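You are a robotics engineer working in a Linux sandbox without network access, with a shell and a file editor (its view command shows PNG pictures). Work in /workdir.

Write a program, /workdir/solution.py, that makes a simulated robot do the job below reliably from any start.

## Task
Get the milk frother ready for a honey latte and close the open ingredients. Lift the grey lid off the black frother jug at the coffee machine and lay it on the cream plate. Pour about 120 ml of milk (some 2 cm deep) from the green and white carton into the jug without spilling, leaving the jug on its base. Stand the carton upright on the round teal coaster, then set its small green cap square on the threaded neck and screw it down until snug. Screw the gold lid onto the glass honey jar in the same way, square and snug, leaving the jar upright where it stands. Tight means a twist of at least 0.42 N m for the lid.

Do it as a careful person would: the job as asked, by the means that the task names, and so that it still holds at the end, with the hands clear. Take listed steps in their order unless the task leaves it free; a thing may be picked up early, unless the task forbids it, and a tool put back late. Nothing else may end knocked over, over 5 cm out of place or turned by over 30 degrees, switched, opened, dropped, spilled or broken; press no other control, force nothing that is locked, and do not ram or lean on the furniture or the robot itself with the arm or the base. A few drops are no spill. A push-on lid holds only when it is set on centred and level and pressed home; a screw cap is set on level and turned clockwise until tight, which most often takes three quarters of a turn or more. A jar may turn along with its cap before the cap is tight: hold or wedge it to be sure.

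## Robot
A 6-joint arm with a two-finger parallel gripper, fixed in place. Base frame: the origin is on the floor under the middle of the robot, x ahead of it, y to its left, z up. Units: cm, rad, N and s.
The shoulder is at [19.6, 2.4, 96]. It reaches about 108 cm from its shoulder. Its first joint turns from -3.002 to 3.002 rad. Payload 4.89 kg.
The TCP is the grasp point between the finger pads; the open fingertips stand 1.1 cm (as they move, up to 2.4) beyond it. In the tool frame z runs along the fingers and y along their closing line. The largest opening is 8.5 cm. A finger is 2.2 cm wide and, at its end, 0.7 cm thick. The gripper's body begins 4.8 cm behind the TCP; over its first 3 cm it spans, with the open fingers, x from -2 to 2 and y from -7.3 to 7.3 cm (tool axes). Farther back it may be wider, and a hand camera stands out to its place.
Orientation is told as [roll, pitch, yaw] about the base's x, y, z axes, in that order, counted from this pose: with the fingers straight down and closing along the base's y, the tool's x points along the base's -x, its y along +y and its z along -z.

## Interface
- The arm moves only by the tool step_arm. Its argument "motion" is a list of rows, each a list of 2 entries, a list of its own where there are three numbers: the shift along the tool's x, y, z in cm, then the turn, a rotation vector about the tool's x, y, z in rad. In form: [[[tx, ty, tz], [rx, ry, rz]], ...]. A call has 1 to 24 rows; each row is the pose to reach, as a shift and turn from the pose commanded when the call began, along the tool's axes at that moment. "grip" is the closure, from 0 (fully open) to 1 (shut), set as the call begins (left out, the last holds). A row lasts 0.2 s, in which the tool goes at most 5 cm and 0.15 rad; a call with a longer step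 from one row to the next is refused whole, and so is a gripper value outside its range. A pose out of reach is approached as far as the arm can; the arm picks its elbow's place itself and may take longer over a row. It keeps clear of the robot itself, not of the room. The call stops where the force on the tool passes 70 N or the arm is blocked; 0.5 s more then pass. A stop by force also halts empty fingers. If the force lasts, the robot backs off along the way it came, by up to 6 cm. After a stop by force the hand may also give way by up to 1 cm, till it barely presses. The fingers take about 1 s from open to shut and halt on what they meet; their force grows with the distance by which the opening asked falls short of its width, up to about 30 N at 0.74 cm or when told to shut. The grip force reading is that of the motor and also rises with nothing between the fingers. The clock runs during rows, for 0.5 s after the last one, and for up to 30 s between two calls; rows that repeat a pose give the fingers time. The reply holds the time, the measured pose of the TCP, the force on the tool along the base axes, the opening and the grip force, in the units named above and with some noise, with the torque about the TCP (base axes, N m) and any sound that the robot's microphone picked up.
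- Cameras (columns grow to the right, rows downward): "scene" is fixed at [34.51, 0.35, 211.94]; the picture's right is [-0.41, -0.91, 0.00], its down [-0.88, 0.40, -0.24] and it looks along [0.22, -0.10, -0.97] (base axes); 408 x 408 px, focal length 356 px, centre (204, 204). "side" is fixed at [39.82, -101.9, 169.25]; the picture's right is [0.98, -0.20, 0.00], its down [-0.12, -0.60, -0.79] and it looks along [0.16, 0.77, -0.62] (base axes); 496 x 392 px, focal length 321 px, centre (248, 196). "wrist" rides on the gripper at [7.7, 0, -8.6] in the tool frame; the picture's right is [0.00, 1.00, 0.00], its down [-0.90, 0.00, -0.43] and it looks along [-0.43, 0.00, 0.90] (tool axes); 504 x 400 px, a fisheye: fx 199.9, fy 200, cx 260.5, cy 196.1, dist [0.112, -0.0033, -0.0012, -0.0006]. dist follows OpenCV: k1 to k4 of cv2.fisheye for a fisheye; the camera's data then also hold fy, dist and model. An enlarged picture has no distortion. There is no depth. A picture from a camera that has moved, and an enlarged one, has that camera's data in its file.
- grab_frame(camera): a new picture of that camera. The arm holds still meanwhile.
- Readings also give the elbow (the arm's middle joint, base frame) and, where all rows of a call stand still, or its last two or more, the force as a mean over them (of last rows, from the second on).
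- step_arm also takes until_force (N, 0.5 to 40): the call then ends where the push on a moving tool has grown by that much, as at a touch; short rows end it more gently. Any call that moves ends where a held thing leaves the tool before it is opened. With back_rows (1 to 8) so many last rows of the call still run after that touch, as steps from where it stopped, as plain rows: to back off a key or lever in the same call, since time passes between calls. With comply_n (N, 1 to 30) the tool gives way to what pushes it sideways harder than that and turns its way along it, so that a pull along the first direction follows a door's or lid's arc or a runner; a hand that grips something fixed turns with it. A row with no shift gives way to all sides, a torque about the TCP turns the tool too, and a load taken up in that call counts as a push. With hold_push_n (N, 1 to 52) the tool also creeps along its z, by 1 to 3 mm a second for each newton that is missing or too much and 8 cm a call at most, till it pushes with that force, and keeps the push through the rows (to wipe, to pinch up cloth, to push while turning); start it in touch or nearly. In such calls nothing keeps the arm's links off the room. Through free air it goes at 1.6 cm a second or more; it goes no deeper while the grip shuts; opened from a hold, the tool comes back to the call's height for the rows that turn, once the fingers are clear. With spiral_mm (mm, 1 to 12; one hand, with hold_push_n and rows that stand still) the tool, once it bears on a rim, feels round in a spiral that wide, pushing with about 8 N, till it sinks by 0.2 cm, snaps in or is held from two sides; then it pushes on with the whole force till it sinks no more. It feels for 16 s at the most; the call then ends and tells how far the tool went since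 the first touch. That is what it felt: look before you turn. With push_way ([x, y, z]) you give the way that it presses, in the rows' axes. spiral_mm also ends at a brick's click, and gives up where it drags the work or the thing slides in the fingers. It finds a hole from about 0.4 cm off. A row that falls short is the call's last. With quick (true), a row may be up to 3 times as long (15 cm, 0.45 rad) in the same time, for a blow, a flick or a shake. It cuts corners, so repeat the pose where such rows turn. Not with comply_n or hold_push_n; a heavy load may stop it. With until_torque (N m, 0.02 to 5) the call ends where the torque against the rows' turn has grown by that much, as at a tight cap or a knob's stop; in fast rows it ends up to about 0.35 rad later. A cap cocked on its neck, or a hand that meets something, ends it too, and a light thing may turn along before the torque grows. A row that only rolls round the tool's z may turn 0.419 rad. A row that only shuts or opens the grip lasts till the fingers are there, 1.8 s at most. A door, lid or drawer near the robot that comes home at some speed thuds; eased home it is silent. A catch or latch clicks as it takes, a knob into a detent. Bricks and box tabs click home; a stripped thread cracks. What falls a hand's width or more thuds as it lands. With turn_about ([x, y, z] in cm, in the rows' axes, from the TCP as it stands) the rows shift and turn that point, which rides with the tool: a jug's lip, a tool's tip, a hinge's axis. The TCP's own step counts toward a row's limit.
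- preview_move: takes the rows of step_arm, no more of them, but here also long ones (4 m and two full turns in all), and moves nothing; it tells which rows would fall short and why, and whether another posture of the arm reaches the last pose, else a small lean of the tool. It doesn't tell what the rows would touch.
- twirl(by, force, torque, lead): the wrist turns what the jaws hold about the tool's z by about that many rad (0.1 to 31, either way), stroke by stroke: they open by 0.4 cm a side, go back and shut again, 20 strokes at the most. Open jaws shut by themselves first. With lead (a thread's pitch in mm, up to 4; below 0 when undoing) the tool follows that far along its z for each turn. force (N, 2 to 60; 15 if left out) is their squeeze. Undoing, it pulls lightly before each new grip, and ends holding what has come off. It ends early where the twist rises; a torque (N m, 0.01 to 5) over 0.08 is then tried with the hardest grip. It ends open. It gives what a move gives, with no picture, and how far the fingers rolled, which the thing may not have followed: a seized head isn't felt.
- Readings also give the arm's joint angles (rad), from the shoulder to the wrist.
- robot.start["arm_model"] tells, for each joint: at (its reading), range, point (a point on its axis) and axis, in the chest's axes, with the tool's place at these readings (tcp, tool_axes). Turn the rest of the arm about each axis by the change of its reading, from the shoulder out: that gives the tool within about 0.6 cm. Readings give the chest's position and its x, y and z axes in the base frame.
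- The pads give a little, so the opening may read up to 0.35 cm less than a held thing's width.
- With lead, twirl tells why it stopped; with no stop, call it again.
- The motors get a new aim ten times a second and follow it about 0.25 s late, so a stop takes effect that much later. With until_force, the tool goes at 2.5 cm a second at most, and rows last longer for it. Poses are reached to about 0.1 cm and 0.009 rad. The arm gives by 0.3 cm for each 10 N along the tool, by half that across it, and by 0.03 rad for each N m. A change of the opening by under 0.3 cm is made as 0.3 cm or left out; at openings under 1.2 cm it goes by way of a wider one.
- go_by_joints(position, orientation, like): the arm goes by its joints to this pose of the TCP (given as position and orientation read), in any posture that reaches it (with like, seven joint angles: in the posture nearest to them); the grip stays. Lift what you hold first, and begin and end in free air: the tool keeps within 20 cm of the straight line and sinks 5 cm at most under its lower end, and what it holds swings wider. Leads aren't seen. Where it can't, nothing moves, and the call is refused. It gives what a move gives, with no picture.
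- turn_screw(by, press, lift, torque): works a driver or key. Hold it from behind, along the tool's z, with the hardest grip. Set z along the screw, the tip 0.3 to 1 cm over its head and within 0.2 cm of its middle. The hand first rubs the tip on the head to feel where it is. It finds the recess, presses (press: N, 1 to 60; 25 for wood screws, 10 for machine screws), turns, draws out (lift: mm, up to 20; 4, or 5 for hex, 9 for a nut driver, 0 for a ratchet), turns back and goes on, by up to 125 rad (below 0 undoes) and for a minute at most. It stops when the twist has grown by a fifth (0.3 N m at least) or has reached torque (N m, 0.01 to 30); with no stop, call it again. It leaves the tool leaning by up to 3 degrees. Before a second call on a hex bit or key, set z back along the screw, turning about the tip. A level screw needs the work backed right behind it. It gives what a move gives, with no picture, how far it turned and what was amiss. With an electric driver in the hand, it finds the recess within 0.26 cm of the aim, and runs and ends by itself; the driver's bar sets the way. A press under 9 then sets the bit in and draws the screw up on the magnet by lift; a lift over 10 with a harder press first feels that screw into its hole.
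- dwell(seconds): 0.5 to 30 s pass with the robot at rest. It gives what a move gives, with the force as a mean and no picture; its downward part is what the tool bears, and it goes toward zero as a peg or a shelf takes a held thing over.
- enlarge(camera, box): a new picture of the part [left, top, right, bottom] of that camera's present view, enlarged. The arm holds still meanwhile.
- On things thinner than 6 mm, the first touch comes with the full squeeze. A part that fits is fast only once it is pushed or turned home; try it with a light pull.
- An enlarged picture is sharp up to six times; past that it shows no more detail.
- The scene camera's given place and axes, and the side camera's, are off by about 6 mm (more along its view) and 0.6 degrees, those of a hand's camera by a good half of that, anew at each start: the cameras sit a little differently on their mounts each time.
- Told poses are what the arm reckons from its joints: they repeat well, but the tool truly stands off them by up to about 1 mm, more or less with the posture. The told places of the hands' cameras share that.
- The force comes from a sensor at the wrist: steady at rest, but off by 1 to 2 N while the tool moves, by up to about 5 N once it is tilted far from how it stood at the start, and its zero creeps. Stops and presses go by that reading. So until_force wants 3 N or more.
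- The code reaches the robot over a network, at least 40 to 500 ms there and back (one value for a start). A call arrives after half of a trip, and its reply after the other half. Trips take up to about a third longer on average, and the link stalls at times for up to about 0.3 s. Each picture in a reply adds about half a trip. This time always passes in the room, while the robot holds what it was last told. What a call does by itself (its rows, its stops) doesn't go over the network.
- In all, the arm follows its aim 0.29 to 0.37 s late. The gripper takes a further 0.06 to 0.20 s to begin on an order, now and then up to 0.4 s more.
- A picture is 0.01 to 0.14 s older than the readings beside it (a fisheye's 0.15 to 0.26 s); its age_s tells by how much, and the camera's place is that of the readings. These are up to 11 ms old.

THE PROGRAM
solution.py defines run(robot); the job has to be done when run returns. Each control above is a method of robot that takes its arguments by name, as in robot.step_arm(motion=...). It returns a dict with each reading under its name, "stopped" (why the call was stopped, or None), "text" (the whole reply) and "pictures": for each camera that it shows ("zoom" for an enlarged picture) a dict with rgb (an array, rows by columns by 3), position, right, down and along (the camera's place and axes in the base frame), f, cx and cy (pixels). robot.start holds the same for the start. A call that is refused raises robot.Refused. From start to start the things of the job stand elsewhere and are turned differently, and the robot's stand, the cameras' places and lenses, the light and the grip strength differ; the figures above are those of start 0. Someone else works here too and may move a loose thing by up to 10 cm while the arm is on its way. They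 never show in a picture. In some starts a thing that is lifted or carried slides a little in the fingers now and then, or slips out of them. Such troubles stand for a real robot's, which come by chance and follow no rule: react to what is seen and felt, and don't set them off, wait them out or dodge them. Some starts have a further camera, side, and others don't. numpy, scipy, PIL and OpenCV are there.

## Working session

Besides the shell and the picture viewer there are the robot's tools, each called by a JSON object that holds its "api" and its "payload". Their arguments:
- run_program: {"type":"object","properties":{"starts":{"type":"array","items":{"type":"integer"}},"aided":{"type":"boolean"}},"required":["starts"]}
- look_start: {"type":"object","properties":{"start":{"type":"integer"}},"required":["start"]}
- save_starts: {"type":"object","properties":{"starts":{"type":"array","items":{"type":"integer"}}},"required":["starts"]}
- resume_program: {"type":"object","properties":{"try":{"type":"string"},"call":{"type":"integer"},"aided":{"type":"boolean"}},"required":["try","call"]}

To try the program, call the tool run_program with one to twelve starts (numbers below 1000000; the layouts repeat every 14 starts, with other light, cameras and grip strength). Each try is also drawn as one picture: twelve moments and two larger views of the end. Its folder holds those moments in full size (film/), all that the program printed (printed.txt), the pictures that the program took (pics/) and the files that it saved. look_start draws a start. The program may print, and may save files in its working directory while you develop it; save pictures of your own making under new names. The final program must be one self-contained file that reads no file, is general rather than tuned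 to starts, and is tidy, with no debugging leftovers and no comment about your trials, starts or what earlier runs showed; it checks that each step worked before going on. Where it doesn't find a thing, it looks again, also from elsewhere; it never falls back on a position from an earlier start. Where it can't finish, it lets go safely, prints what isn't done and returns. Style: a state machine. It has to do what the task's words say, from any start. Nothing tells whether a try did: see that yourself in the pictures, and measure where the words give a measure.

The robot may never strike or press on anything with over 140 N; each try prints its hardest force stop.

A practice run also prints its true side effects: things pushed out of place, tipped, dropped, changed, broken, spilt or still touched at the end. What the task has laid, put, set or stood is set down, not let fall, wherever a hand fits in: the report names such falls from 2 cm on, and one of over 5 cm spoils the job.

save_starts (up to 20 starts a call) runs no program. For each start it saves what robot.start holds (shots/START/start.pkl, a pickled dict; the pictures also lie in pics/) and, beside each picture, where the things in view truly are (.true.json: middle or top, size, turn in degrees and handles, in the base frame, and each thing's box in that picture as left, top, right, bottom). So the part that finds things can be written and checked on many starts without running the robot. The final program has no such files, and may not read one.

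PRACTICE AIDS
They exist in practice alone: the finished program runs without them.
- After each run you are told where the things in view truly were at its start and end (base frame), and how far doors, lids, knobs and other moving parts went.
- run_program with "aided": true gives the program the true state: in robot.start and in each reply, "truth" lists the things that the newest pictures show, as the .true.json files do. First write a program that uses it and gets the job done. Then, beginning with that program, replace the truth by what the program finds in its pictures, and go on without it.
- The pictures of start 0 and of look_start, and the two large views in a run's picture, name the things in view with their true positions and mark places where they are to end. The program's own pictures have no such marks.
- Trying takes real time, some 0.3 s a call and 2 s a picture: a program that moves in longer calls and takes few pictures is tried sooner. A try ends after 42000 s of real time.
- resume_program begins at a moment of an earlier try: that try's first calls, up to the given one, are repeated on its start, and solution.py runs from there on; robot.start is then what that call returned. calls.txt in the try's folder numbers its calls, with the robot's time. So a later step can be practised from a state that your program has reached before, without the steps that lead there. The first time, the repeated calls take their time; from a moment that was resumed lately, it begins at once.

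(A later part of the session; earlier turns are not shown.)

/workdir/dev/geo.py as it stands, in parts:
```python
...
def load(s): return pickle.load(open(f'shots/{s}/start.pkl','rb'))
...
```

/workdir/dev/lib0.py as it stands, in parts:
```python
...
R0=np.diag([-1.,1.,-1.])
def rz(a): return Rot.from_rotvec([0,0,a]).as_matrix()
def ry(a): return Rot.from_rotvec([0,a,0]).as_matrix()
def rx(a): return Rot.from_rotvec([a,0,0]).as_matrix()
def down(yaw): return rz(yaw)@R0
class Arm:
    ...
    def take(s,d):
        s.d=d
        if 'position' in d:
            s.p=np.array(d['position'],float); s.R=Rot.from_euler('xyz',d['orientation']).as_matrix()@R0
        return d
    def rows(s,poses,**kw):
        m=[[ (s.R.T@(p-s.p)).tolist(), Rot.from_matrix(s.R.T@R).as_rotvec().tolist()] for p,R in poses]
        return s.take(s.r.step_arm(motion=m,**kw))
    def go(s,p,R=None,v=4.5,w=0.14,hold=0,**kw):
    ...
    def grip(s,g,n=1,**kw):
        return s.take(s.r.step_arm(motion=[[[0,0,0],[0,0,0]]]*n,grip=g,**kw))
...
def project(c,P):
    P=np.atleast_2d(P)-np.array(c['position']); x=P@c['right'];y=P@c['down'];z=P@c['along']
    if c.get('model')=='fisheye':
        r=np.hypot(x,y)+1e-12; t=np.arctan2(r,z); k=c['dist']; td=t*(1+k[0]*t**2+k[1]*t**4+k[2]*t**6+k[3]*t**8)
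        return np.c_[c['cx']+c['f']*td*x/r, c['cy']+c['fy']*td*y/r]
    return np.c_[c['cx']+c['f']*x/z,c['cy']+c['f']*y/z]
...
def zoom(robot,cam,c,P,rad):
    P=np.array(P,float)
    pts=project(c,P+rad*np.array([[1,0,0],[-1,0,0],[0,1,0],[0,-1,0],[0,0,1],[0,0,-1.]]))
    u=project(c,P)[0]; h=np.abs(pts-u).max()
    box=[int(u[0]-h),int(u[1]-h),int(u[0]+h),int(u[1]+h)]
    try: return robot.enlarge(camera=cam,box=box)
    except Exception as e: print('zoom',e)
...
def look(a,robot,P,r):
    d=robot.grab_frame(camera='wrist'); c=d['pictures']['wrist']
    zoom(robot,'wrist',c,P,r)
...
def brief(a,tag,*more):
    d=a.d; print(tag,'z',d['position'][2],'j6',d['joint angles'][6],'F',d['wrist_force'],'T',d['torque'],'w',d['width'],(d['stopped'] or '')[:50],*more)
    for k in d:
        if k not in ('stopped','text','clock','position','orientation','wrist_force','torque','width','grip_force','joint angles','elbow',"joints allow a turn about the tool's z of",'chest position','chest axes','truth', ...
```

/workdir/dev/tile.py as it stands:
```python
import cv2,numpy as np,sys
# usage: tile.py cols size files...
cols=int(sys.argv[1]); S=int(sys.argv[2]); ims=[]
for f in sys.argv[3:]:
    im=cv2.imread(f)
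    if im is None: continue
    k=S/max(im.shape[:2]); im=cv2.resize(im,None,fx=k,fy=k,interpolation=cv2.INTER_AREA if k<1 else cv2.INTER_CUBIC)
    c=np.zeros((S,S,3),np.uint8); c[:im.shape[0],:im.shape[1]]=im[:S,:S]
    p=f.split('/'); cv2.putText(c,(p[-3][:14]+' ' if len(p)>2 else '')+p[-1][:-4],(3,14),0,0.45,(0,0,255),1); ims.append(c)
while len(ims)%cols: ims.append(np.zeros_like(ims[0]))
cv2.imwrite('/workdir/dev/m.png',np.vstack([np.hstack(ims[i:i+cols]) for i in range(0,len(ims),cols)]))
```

{"api": "resume_program", "payload": {"try": "005_start0", "call": 50, "aided": true}}

```text
start 0: the program ran to its end; ended at 243 s after 81 calls; force stops 0; side effects: milk is still touched; picture: runs/006_start0/film.png
truly, at the start (base frame, cm): frother lid middle [72.0, 19.2, 118.0], turned 0.0 degrees; side plate middle [82.9, -35.3, 92.6], turned 76.0 degrees; milk carton middle [56.1, -22.1, 103.1], turned 87.0 degrees; frother jug middle [72.0, 19.2, 110.5], turned 0.0 degrees; coaster middle [44.7, -56.6, 91.9], turned 118.0 degrees; preserve jar middle [80.0, -14.9, 96.4], turned -137.0 degrees
truly, at the end (base frame, cm): frother lid middle [82.9, -35.2, 93.8], turned -51.0 degrees; side plate middle [82.9, -35.3, 92.6], turned 76.0 degrees; milk carton middle [72.0, 7.7, 113.8], turned 90.0 degrees; frother jug middle [72.0, 19.3, 110.5], turned 0.0 degrees; coaster middle [44.7, -56.6, 91.9], turned 118.0 degrees; preserve jar middle [80.0, -14.9, 96.4], turned -137.0 degrees; milk frother base middle [72.0, 19.3, 102.0], turned -90.0 degrees; frother button middle [66.9, 19.3, 101.8], slid to -0.0 (shut 0.0, open 0.2); milk frother base cord middle [90.3, 20.8, 99.8]; pod coffee machine middle [82.3, 33.0, 112.8], turned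 -90.0 degrees; brew button middle [86.0, 28.8, 126.3], slid to -0.0 (shut 0.0, open 0.2); pod drawer stand middle [81.5, 26.6, 95.4], turned -90.0 degrees; pod drawer middle [77.6, 26.6, 93.3], slid to 0.07 (shut 0.0, open 24.0); coffee machine lid middle [73.1, 33.0, 128.4], turned to -0.0 degrees (shut 0.0, open 80.0); cup size dial middle [84.4, 33.0, 127.2], turned to 0.0 degrees (shut -50.0, open 50.0); lid middle [48.0, 0.0, 92.2], turned 0.0 degrees
truly, parts that move: coffee machine lid turns from 0 (shut) to 80 (open) degrees: -0 at the start, -0 to -0 on the way, -0 at the end; brew button slides from 0 (shut) to 2 (open) mm: -0 at the start, -0 to -0 on the way, -0 at the end; cup size dial turns from -50 (shut) to 50 (open) degrees: -0 at the start, -0 to -0 on the way, 0 at the end; pod drawer slides from 0 (shut) to 240 (open) mm: 0.1 at the start, 0.1 to 0.7 on the way, 0.7 at the end; wash program dial turns from -90 (shut) to 45 (open) degrees: -90 at the start, -90 to -90 on the way, -90 at the end; frother button slides from 0 (shut) to 2 (open) mm: -0 at the start, -0 to -0 on the way, -0 at the end
-9.29
61.5 109.5 [-0.22 -0.24 -0.25] []
63.0 117.5 [0.1  0.14 0.12] []
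64.5 124.5 [0.33 0.33 0.34] []
66.0 132.0 [ 0.01 -0.05 -0.03] []
67.5 139.1 [-0.01  0.04  0.1 ] []
69.0 146.2 [0.27 0.31 0.31] []
70.5 153.7 [0.41 0.42 0.41] []
72.0 161.3 [0.4  0.44 0.46] []
73.5 168.8 [0.16 0.11 0.12] []
75.0 175.8 [0.16 0.17 0.16] []
76.5 183.4 [0.22 0.28 0.31] []
78.0 191.0 [0.52 0.65 0.67] []
79.5 198.6 [0.75 0.85 0.91] []
81.0 206.1 [1.17 1.27 1.36] []
206.1 1.48
209.6 1.52
212.5 1.6
215.4 1.63
218.3 1.64
221.2 1.71
back 2.3999999999999995 2.469999999999999
up [-1.04, -0.82, -7.85] [-0.99, -0.9, -7.82] ([72.0, 7.7, 113.8], 90.0, 1)
[{'name': 'milk carton', 'centre': [72.0, 7.7, 113.8], 'size': [6.9, 6.9, 23.3], 'yaw': 90.0, 'tilt': 1, 'foot_top_z': [102.1, 125.5]}, {'name': 'frother jug', 'centre': [72.0, 19.3, 110.5], 'size': [9.0, 9.0, 12.5], 'yaw': 0.0, 'tilt': 0, 'foot_top_z': [104.3, 116.8]}]
```

```bash
cd /workdir; P=runs/006_start0/pics; python3 dev/tile.py 3 400 $(ls $P/*zoom.png | tail -6)
```

```text
(no output)
```

View /workdir/dev/m.png

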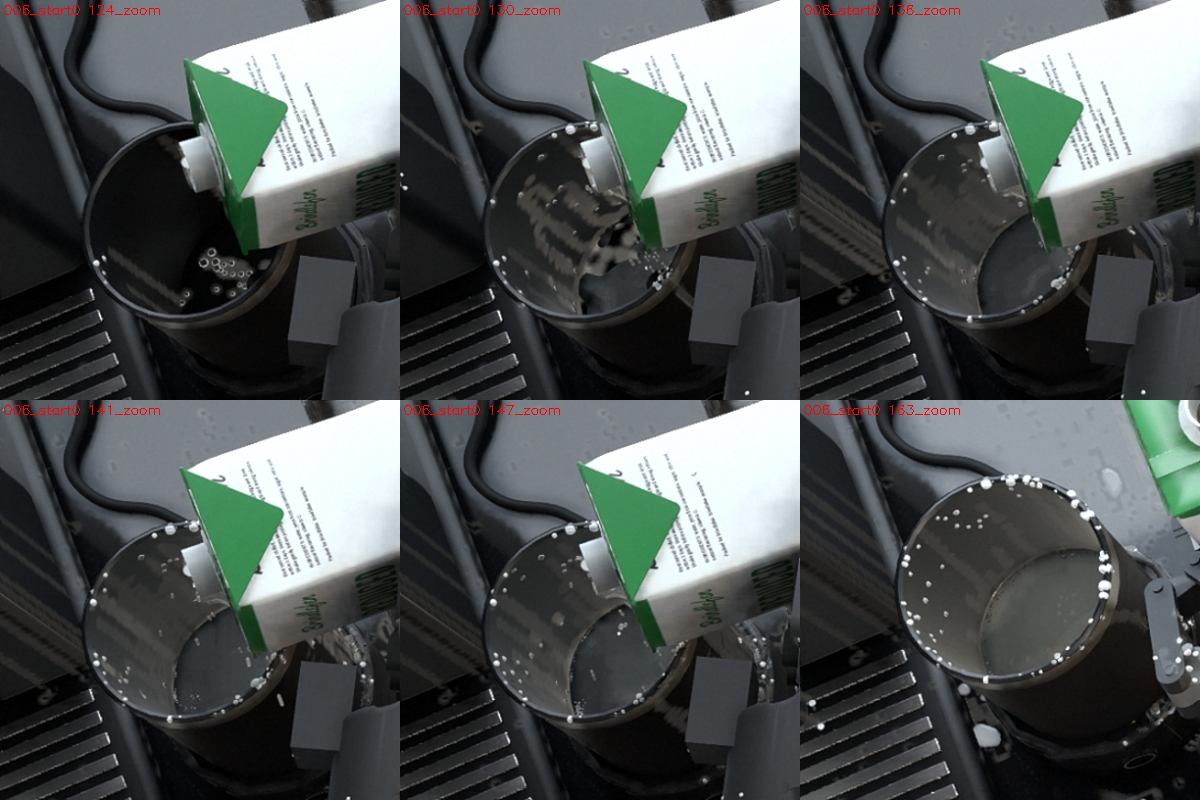

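```bash
cd /workdir; cat > dev/pourlib.py <<'E'
def side(az,p): return rz(az)@ry(-(math.pi/2-p))@R0
def weigh(a,t=2):
    d=a.take(a.r.dwell(seconds=t)); return np.array(d['mean force'])
J=np.array([72,19.2,116.8])
PP=math.radians(27); az=math.radians(-3); A=rz(az)[:,0]; R=side(az,PP)
lip=R.T@(0.6*A+[0,0,114.8-103.5]+rz(az)[:,1]*1.0)
def pose(th,off=-1.5,gap=1):
    th=math.radians(th)
    Rr=rx(-th)@side(0,PP); t=max(th,math.radians(50))
    L=J+[0,off,gap+(2.45+(4.5+off)*math.cos(t))/math.sin(t)]
    k=max(0,1-th/math.radians(50)); L=L+[0,-9*k,2*k]
    return L-Rr@lip,Rr
E
cat > dev/e6.py <<'E'
def run(robot):
    a=Arm(robot)
    np.set_printoptions(precision=2,suppress=True,linewidth=200)
    print('rest',np.array([weigh(a,0.5)[2] for _ in range(12)]))
    for step in (0.1,0.5,1.5,6):
        o=[]
        for i in range(12):
            a.rows([pose(60-step*((i+1)%2))]); o.append(weigh(a,1))
        print(step,np.array(o)[:,2]); print('   y',np.array(o)[:,1])
    o=[]
    for i in range(12):
        a.rows([pose(54),pose(60),pose(54),pose(60)]); o.append(weigh(a,1))
    print('wig',np.array(o)[:,2])
    print('rest10',np.array([weigh(a,10)[2] for _ in range(8)]))
    o=[]
    for i in range(12):
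        d=a.take(robot.step_arm(motion=[[[0,0,0],[0,0,0]]]*2)); o.append(d['mean force'][2])
    print('still rows',np.array(o),d['clock'])
E
cat dev/lib0.py dev/pourlib.py dev/e6.py > solution.py
```

```text
(no output)
```

{"api": "resume_program", "payload": {"try": "005_start0", "call": 50}}

```text
start 0: the program ran to its end; ended at 422 s after 152 calls; force stops 0; side effects: milk tipped; milk is still touched; picture: runs/007_start0/film.png
truly, at the start (base frame, cm): frother lid middle [72.0, 19.2, 118.0], turned 0.0 degrees; side plate middle [82.9, -35.3, 92.6], turned 76.0 degrees; milk carton middle [56.1, -22.1, 103.1], turned 87.0 degrees; frother jug middle [72.0, 19.2, 110.5], turned 0.0 degrees; coaster middle [44.7, -56.6, 91.9], turned 118.0 degrees; preserve jar middle [80.0, -14.9, 96.4], turned -137.0 degrees
truly, at the end (base frame, cm): frother lid middle [82.9, -35.2, 93.8], turned -51.0 degrees; side plate middle [82.9, -35.3, 92.6], turned 76.0 degrees; milk carton middle [72.1, 7.1, 117.3], turned 89.0 degrees; frother jug middle [72.0, 19.3, 110.5], turned 0.0 degrees; coaster middle [44.7, -56.6, 91.9], turned 118.0 degrees; preserve jar middle [80.0, -14.9, 96.4], turned -137.0 degrees; milk frother base middle [72.0, 19.3, 102.0], turned -90.0 degrees; brew button middle [86.0, 28.7, 126.3], slid to -0.0 (shut 0.0, open 0.2); coffee machine lid middle [73.2, 32.9, 128.4], turned to -0.0 degrees (shut 0.0, open 80.0); pod coffee machine middle [82.4, 32.9, 112.8], turned -90.0 degrees; milk frother base cord middle [90.3, 20.8, 99.8]; cup size dial middle [84.5, 32.9, 127.2], turned to -0.0 degrees (shut -50.0, open 50.0); pod drawer stand middle [81.6, 26.6, 95.4], turned -90.0 degrees; pod drawer middle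 [77.7, 26.6, 93.3], slid to 0.02 (shut 0.0, open 24.0); water tank middle [93.5, 32.9, 113.3], turned 0.0 degrees; coffee machine plug middle [68.5, 41.7, 123.5], turned 0.0 degrees
truly, parts that move: brew button slides from 0 (shut) to 2 (open) mm: -0 at the start, -0 to -0 on the way, -0 at the end; coffee machine lid turns from 0 (shut) to 80 (open) degrees: -0 at the start, -0 to -0 on the way, -0 at the end; cup size dial turns from -50 (shut) to 50 (open) degrees: -0 at the start, -0 to -0 on the way, -0 at the end; pod drawer slides from 0 (shut) to 240 (open) mm: 0.2 at the start, 0.2 to 0.2 on the way, 0.2 at the end
rest [-9.3  -9.28 -9.32 -9.29 -9.35 -9.36 -9.39 -9.38 -9.34 -9.31 -9.34 -9.29]
0.1 [-8.98 -9.05 -8.89 -8.84 -8.73 -8.9  -8.53 -8.66 -8.89 -8.63 -8.8  -8.8 ]
   y [-1.25 -1.25 -1.57 -1.47 -1.41 -1.21 -1.29 -1.26 -1.17 -0.92 -0.97 -0.83]
0.5 [-8.73 -8.89 -8.81 -8.95 -8.74 -8.51 -8.74 -8.74 -8.8  -8.87 -8.53 -8.62]
   y [-1.08 -1.03 -1.03 -0.94 -1.35 -1.2  -1.   -1.   -0.99 -1.01 -1.05 -1.06]
1.5 [-8.57 -8.76 -8.83 -8.84 -8.59 -8.89 -8.65 -8.69 -8.47 -8.62 -8.7  -8.45]
   y [-1.12 -1.01 -1.19 -1.15 -1.25 -1.12 -1.01 -0.65 -1.14 -0.71 -1.09 -0.69]
6 [-8.72 -8.48 -8.54 -8.67 -8.52 -8.54 -8.35 -8.19 -8.37 -8.71 -8.29 -8.78]
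   y [-0.91 -0.46 -1.3  -0.78 -0.97 -0.97 -0.93 -0.67 -1.18 -0.55 -0.8  -0.62]
wig [-8.43 -8.75 -8.38 -8.76 -8.95 -8.68 -8.81 -8.42 -8.43 -8.48 -8.47 -8.56]
rest10 [-8.63 -8.65 -8.74 -8.82 -8.77 -8.86 -8.91 -8.95]
still rows [-8.98 -9.06 -9.11 -9.14 -9.1  -9.12 -9.12 -9.09 -9.11 -9.06 -9.06 -9.05] 421.6
```

```bash
cd /workdir; cat > dev/e7.py <<'E'
def run(robot):
    a=Arm(robot)
    np.set_printoptions(precision=2,suppress=True,linewidth=200)
    S={'scene':robot.grab_frame(camera='scene')['pictures']['scene']}
    o=[]
    for i in range(6):
        a.rows([pose(59),pose(60)]); o.append(weigh(a,0.5)[2])
    w0=np.mean(o); print(w0)
    TH=83
    a.rows([pose(t,gap=0.7) for t in np.linspace(60,TH,6)[1:]]); print(a.d['clock'],a.d['wrist_force'][2]-w0)
    for i in range(7):
        zoom(robot,'scene',S['scene'],J+[0,-2,0],9)
        w=weigh(a,0.5)[2]-w0; print(a.d['clock'],round(w,2),a.d['torque'])
        if w>1.0: break
    a.rows([pose(t,gap=0.7) for t in np.linspace(TH,60,5)[1:]]); print(a.d['clock'])
    o=[]
    for i in range(6):
        a.rows([pose(59),pose(60)]); o.append(weigh(a,0.5)[2])
    print('poured',np.mean(o)-w0)
    a.rows([pose(t) for t in np.linspace(60,0,16)[1:]]); a.go(a.p+[0,-12,0])
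    zoom(robot,'scene',S['scene'],J+[0,0,-6],12)
E
cat dev/lib0.py dev/pourlib.py dev/e7.py > solution.py
```

```text
(no output)
```

{"api": "resume_program", "payload": {"try": "005_start0", "call": 50}}

```text
start 0: the program ran to its end; ended at 154 s after 38 calls; force stops 0; side effects: milk is still touched; picture: runs/008_start0/film.png
truly, at the start (base frame, cm): frother lid middle [72.0, 19.2, 118.0], turned 0.0 degrees; side plate middle [82.9, -35.3, 92.6], turned 76.0 degrees; milk carton middle [56.1, -22.1, 103.1], turned 87.0 degrees; frother jug middle [72.0, 19.2, 110.5], turned 0.0 degrees; coaster middle [44.7, -56.6, 91.9], turned 118.0 degrees; preserve jar middle [80.0, -14.9, 96.4], turned -137.0 degrees
truly, at the end (base frame, cm): frother lid middle [82.9, -35.2, 93.8], turned -51.0 degrees; side plate middle [82.9, -35.3, 92.6], turned 76.0 degrees; milk carton middle [72.1, -4.3, 113.7], turned 90.0 degrees; frother jug middle [72.0, 19.3, 110.5], turned 0.0 degrees; coaster middle [44.7, -56.6, 91.9], turned 118.0 degrees; preserve jar middle [80.0, -14.9, 96.4], turned -137.0 degrees; milk frother base middle [72.0, 19.3, 102.0], turned -90.0 degrees; frother button middle [66.9, 19.3, 101.8], slid to -0.0 (shut 0.0, open 0.2); lid middle [48.0, 0.0, 92.2], turned 0.0 degrees; milk frother base cord middle [90.3, 20.8, 99.8]; pod drawer stand middle [81.6, 26.6, 95.4], turned -90.0 degrees; pod drawer middle [77.7, 26.6, 93.3], slid to 0.04 (shut 0.0, open 24.0); brew button middle [86.0, 28.8, 126.3], slid to -0.0 (shut 0.0, open 0.2); pod coffee machine middle [82.4, 33.0, 112.8], turned -90.0 degrees; frother plug middle [102.3, 18.5, 103.5], turned -90.0 degrees; lid middle [50.0, -30.0, 92.0], turned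 0.0 degrees
truly, parts that move: brew button slides from 0 (shut) to 2 (open) mm: -0 at the start, -0 to -0 on the way, -0 at the end; coffee machine lid turns from 0 (shut) to 80 (open) degrees: -0 at the start, -0 to -0 on the way, -0 at the end; cup size dial turns from -50 (shut) to 50 (open) degrees: -0 at the start, -0 to -0 on the way, 0 at the end; pod drawer slides from 0 (shut) to 240 (open) mm: 0.2 at the start, 0.2 to 0.4 on the way, 0.4 at the end; frother button slides from 0 (shut) to 2 (open) mm: -0 at the start, -0 to -0 on the way, -0 at the end
-8.916666666666666
119.6 -0.08333333333333393
121.6 0.29 [0.05, -0.06, 0.21]
123.6 0.67 [0.06, -0.06, 0.3]
125.6 0.93 [0.07, -0.06, 0.24]
127.6 1.03 [0.06, -0.06, 0.21]
129.5
poured 1.4783333333333335
```

```bash
cd /workdir; P=runs/008_start0/pics; python3 dev/tile.py 3 400 $(ls $P/*zoom.png | tail -6)
```

```text
(no output)
```

View /workdir/dev/m.png

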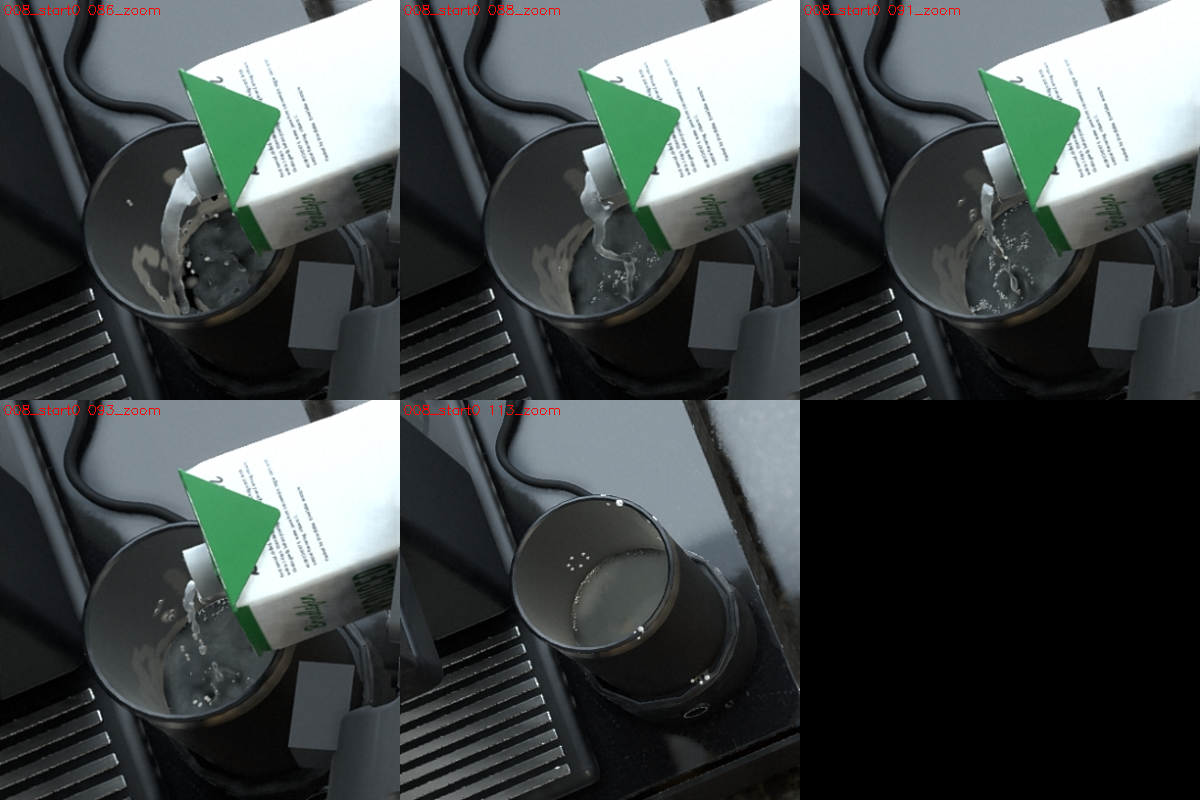

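```bash
cd /workdir; tail -2 runs/008_start0/calls.txt; cat > dev/e8.py <<'E'
def run(robot):
    a=Arm(robot)
    K=np.array([44.7,-56.6,92.3])
    az=math.radians(-50); R=side(az,PP); A=rz(az)[:,0]
    G=K+[0,0,12]-0.6*A
    a.go([62,-25,118],side(math.radians(-25),PP),v=3,w=0.08); a.go(G+[0,0,14],R,v=3,w=0.08); a.go(G+[0,0,2],R,v=3,hold=1); robot.grab_frame(camera='wrist')
    a.go(G-[0,0,2],R,v=0.3,until_force=5); brief(a,'down',a.p-G)
    a.grip(0,4); a.go(a.p-9*a.R[:,2],v=2); robot.grab_frame(camera='wrist'); a.go(a.p+[0,0,22]); a.go([50,-30,130],down(0)); 
    a.go([72,5,128],down(math.pi/2))
    for y,z in ((21,124),(19,121),(16,121),(18,127)):
        a.go([72,y,z],hold=1); look(a,robot,[72,19.2,113],5.5)
    a.go([72,5,128]); a.go([72,15,124],down(0)); a.go([72,19.2,121],down(0),hold=1); look(a,robot,[72,19.2,113],5.5)
    look(a,robot,[72,19.2,108],3)
    a.go([72,5,128]);
E
cat dev/lib0.py dev/pourlib.py dev/e8.py > solution.py
```

```text
87 153.2 s step_arm
88 153.6 s enlarge
```

{"api": "resume_program", "payload": {"try": "008_start0", "call": 88}}

```text
start 0: the program ran to its end; ended at 203 s after 31 calls; force stops 0; side effects: none; picture: runs/009_start0/film.png
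truly, at the start (base frame, cm): frother lid middle [72.0, 19.2, 118.0], turned 0.0 degrees; side plate middle [82.9, -35.3, 92.6], turned 76.0 degrees; milk carton middle [56.1, -22.1, 103.1], turned 87.0 degrees; frother jug middle [72.0, 19.2, 110.5], turned 0.0 degrees; coaster middle [44.7, -56.6, 91.9], turned 118.0 degrees; preserve jar middle [80.0, -14.9, 96.4], turned -137.0 degrees
truly, at the end (base frame, cm): frother lid middle [82.9, -35.2, 93.8], turned -51.0 degrees; side plate middle [82.9, -35.3, 92.6], turned 76.0 degrees; milk carton middle [44.7, -56.7, 103.9], turned 40.0 degrees; frother jug middle [72.0, 19.3, 110.5], turned 0.0 degrees; coaster middle [44.7, -56.6, 91.9], turned 118.0 degrees; preserve jar middle [80.0, -14.9, 96.4], turned -137.0 degrees; brew button middle [86.0, 28.8, 126.3], slid to -0.0 (shut 0.0, open 0.2); coffee machine lid middle [73.1, 33.0, 128.4], turned to -0.0 degrees (shut 0.0, open 80.0); milk frother base middle [72.0, 19.3, 102.0], turned -90.0 degrees; cup size dial middle [84.5, 33.0, 127.2], turned to 0.0 degrees (shut -50.0, open 50.0); pod coffee machine middle [82.4, 33.0, 112.8], turned -90.0 degrees; coffee machine plug middle [68.5, 41.7, 123.5], turned 0.0 degrees; milk frother base cord middle [90.3, 20.8, 99.8]; water tank middle [93.4, 32.9, 113.3], turned 0.0 degrees; pod drawer stand middle [81.6, 26.6, 95.4], turned -90.0 degrees; frother plug middle [102.3, 18.5, 103.5], turned -90.0 degrees
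truly, parts that move: brew button slides from 0 (shut) to 2 (open) mm: -0 at the start, -0 to -0 on the way, -0 at the end; coffee machine lid turns from 0 (shut) to 80 (open) degrees: -0 at the start, -0 to -0 on the way, -0 at the end; cup size dial turns from -50 (shut) to 50 (open) degrees: -0 at the start, -0 to -0 on the way, 0 at the end; pod drawer slides from 0 (shut) to 240 (open) mm: 0.2 at the start, 0.2 to 0.4 on the way, 0.4 at the end; frother button slides from 0 (shut) to 2 (open) mm: -0 at the start, -0 to -0 on the way, -0 at the end
down z 104.37 j6 -0.204 F [-1.8, -0.8, -2.7] T [0.16, -0.06, 0.25] w 6.41 stopped in row 10: the force on the tool changed b [-0.03432743 -0.04962667  0.07      ]
      EXTRA stopped in row 10 the force on the tool changed by as much as was asked; the commanded pose now lies on the row's line, as far along as the tool got
```

```bash
cd /workdir; P=runs/009_start0/pics; ls $P/*.png | tail -14 | tr '\n' ' '; python3 dev/tile.py 3 400 $(ls $P/*zoom.png | tail -6)
```

```text
runs/009_start0/pics/120_wrist.png runs/009_start0/pics/125_wrist.png runs/009_start0/pics/131_wrist.png runs/009_start0/pics/132_zoom.png runs/009_start0/pics/134_wrist.png runs/009_start0/pics/135_zoom.png runs/009_start0/pics/137_wrist.png runs/009_start0/pics/138_zoom.png runs/009_start0/pics/141_wrist.png runs/009_start0/pics/142_zoom.png runs/009_start0/pics/146_wrist.png runs/009_start0/pics/147_zoom.png runs/009_start0/pics/148_wrist.png runs/009_start0/pics/149_zoom.png 
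```

View /workdir/dev/m.png

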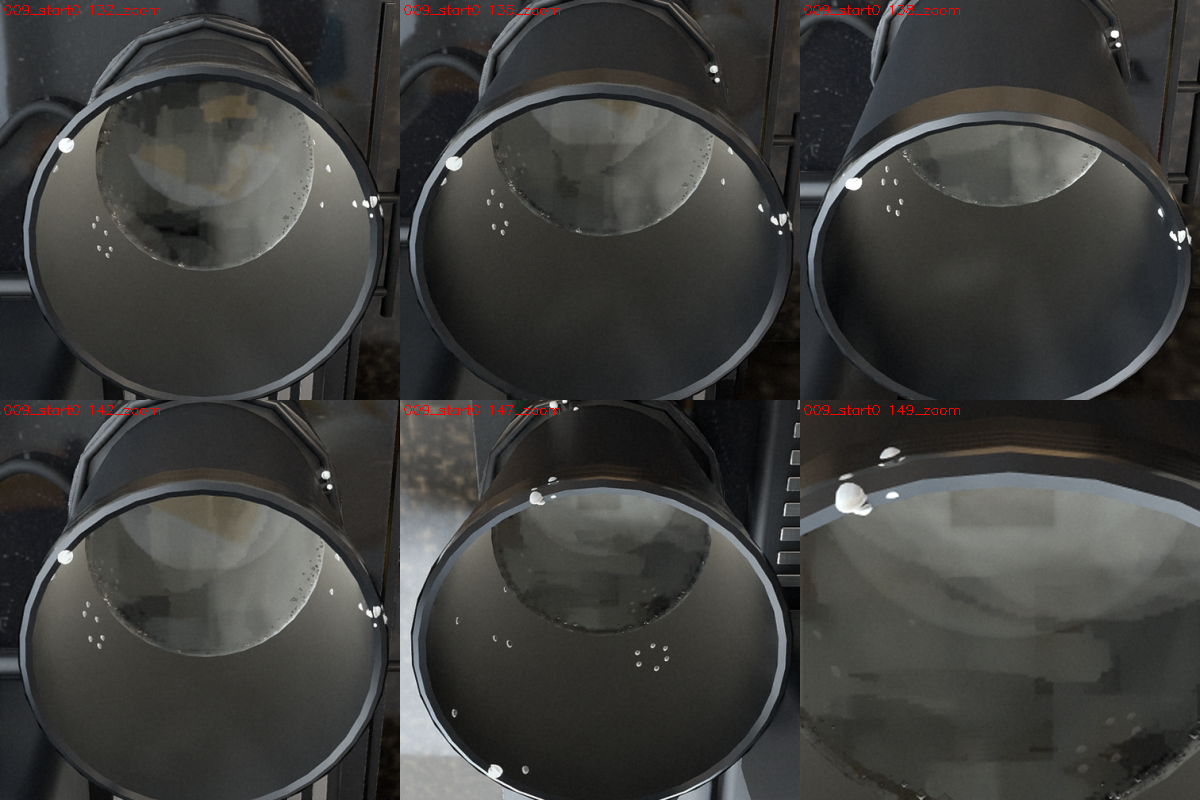

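```bash
cd /workdir
cat > dev/e9.py <<'E'
def run(robot):
    a=Arm(robot); S=robot.start['pictures']
    c=S['side']; P=np.array([55,-25,125.])
    v=P-np.array(c['position']); v/=np.linalg.norm(v)
    y=v; x=np.array([-1.,0,0]); x-=y*(x@y); x/=np.linalg.norm(x); R=np.c_[x,y,np.cross(x,y)]
    a.go([50,-25,135]); a.go(P,R,hold=2); zoom(robot,'side',c,P-8*R[:,2],13); zoom(robot,'side',c,P-22*R[:,2],24); print(a.p.tolist(),a.R.tolist())
    R2=R@rz(math.pi/2); a.go(P,R2,hold=2); zoom(robot,'side',c,P-8*R[:,2],13); print(a.p.tolist(),a.R.tolist())
    a.go([50,-25,135],down(0)); a.go([45,-40,125],ry(0)@rx(-1.2)@down(math.pi/2+math.pi)); robot.grab_frame(camera='wrist'); robot.grab_frame(camera='side')
E
cat dev/lib0.py dev/e9.py > solution.py
```

```text
(no output)
```

{"api": "run_program", "payload": {"starts": [2]}}

```text
start 2: the program ran to its end; ended at 18 s after 10 calls; force stops 0; side effects: none; picture: runs/010_start2/film.png
truly, at the start (base frame, cm): frother lid middle [67.0, 19.2, 118.0], turned 0.0 degrees; side plate middle [71.5, -45.6, 92.6], turned 20.0 degrees; milk carton middle [57.6, -25.4, 103.1], turned -173.0 degrees; frother jug middle [67.0, 19.2, 110.5], turned 0.0 degrees; coaster middle [40.9, -55.6, 91.9], turned 88.0 degrees; preserve jar middle [81.8, -3.4, 96.4], turned -148.0 degrees
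truly, at the end (base frame, cm): frother lid middle [67.0, 19.2, 118.0], turned 0.0 degrees; side plate middle [71.5, -45.6, 92.6], turned 20.0 degrees; milk carton middle [57.6, -25.4, 103.1], turned -173.0 degrees; frother jug middle [67.0, 19.2, 110.5], turned 0.0 degrees; coaster middle [40.9, -55.6, 91.9], turned 88.0 degrees; preserve jar middle [81.8, -3.4, 96.4], turned -148.0 degrees; lid middle [45.0, -30.0, 92.0], turned 0.0 degrees
[54.96, -25.03, 125.05] [[-0.9942855423013099, -0.106735370095174, 0.001954773960347732], [-0.06471973289013305, 0.5881274936094945, -0.8061745514683799], [0.08489768280241602, -0.8016942135448278, -0.5916745485683156]]
[55.07, -24.99, 124.99] [[-0.11441856909783149, 0.9934283985133775, -0.0028996676965772905], [0.5892298572829725, 0.06551425396782601, -0.8053049470935385], [-0.7998228343401383, -0.09385041051686988, -0.5928537206714]]
```

```bash
cd /workdir; cat > dev/t1.py <<'E'
exec(open('dev/lib0.py').read())
import glob,re
D='runs/010_start2/'
L=[eval(l.replace('] [[','],[[')) for l in open(D+'printed.txt') if l.startswith('[')]
Z=sorted(glob.glob(D+'pics/*zoom.png')); out=[]
for f,(p,R),ax in ((Z[0],L[0],0),(Z[2],L[1],1)):
    c=json.load(open(f[:-4]+'.json')); c={k:np.array(v) if isinstance(v,list) else v for k,v in c.items()}; im=cv2.imread(f); p=np.array(p);R=np.array(R)
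    k=20; U,V=np.meshgrid(np.arange(-12,12,1/k),np.arange(-22,4,1/k))
    uv=project(c,p+U.ravel()[:,None]*R[:,ax]+V.ravel()[:,None]*R[:,2]).reshape(U.shape+(2,)).astype(np.float32)
    o=cv2.remap(im,uv[...,0],uv[...,1],1); o=(255*(o/255.)**0.6).astype(np.uint8)
    for u in range(-12,12,4): cv2.line(o,((u+12)*k,0),((u+12)*k,999),(0,0,255),1); cv2.putText(o,str(u),((u+12)*k+2,12),0,.4,(0,255,255))
    for v in range(-20,4,4): cv2.line(o,(0,(v+22)*k),(999,(v+22)*k),(0,0,255),1); cv2.putText(o,str(v),(2,(v+22)*k-2),0,.4,(0,255,255))
    out.append(o)
w=cv2.imread(sorted(glob.glob(D+'pics/*wrist.png'))[-1]); out.append(cv2.resize(w,(655,520)))
cv2.imwrite('dev/m.png',np.hstack(out))
E
python3 dev/t1.py
```

```text
(no output)
```

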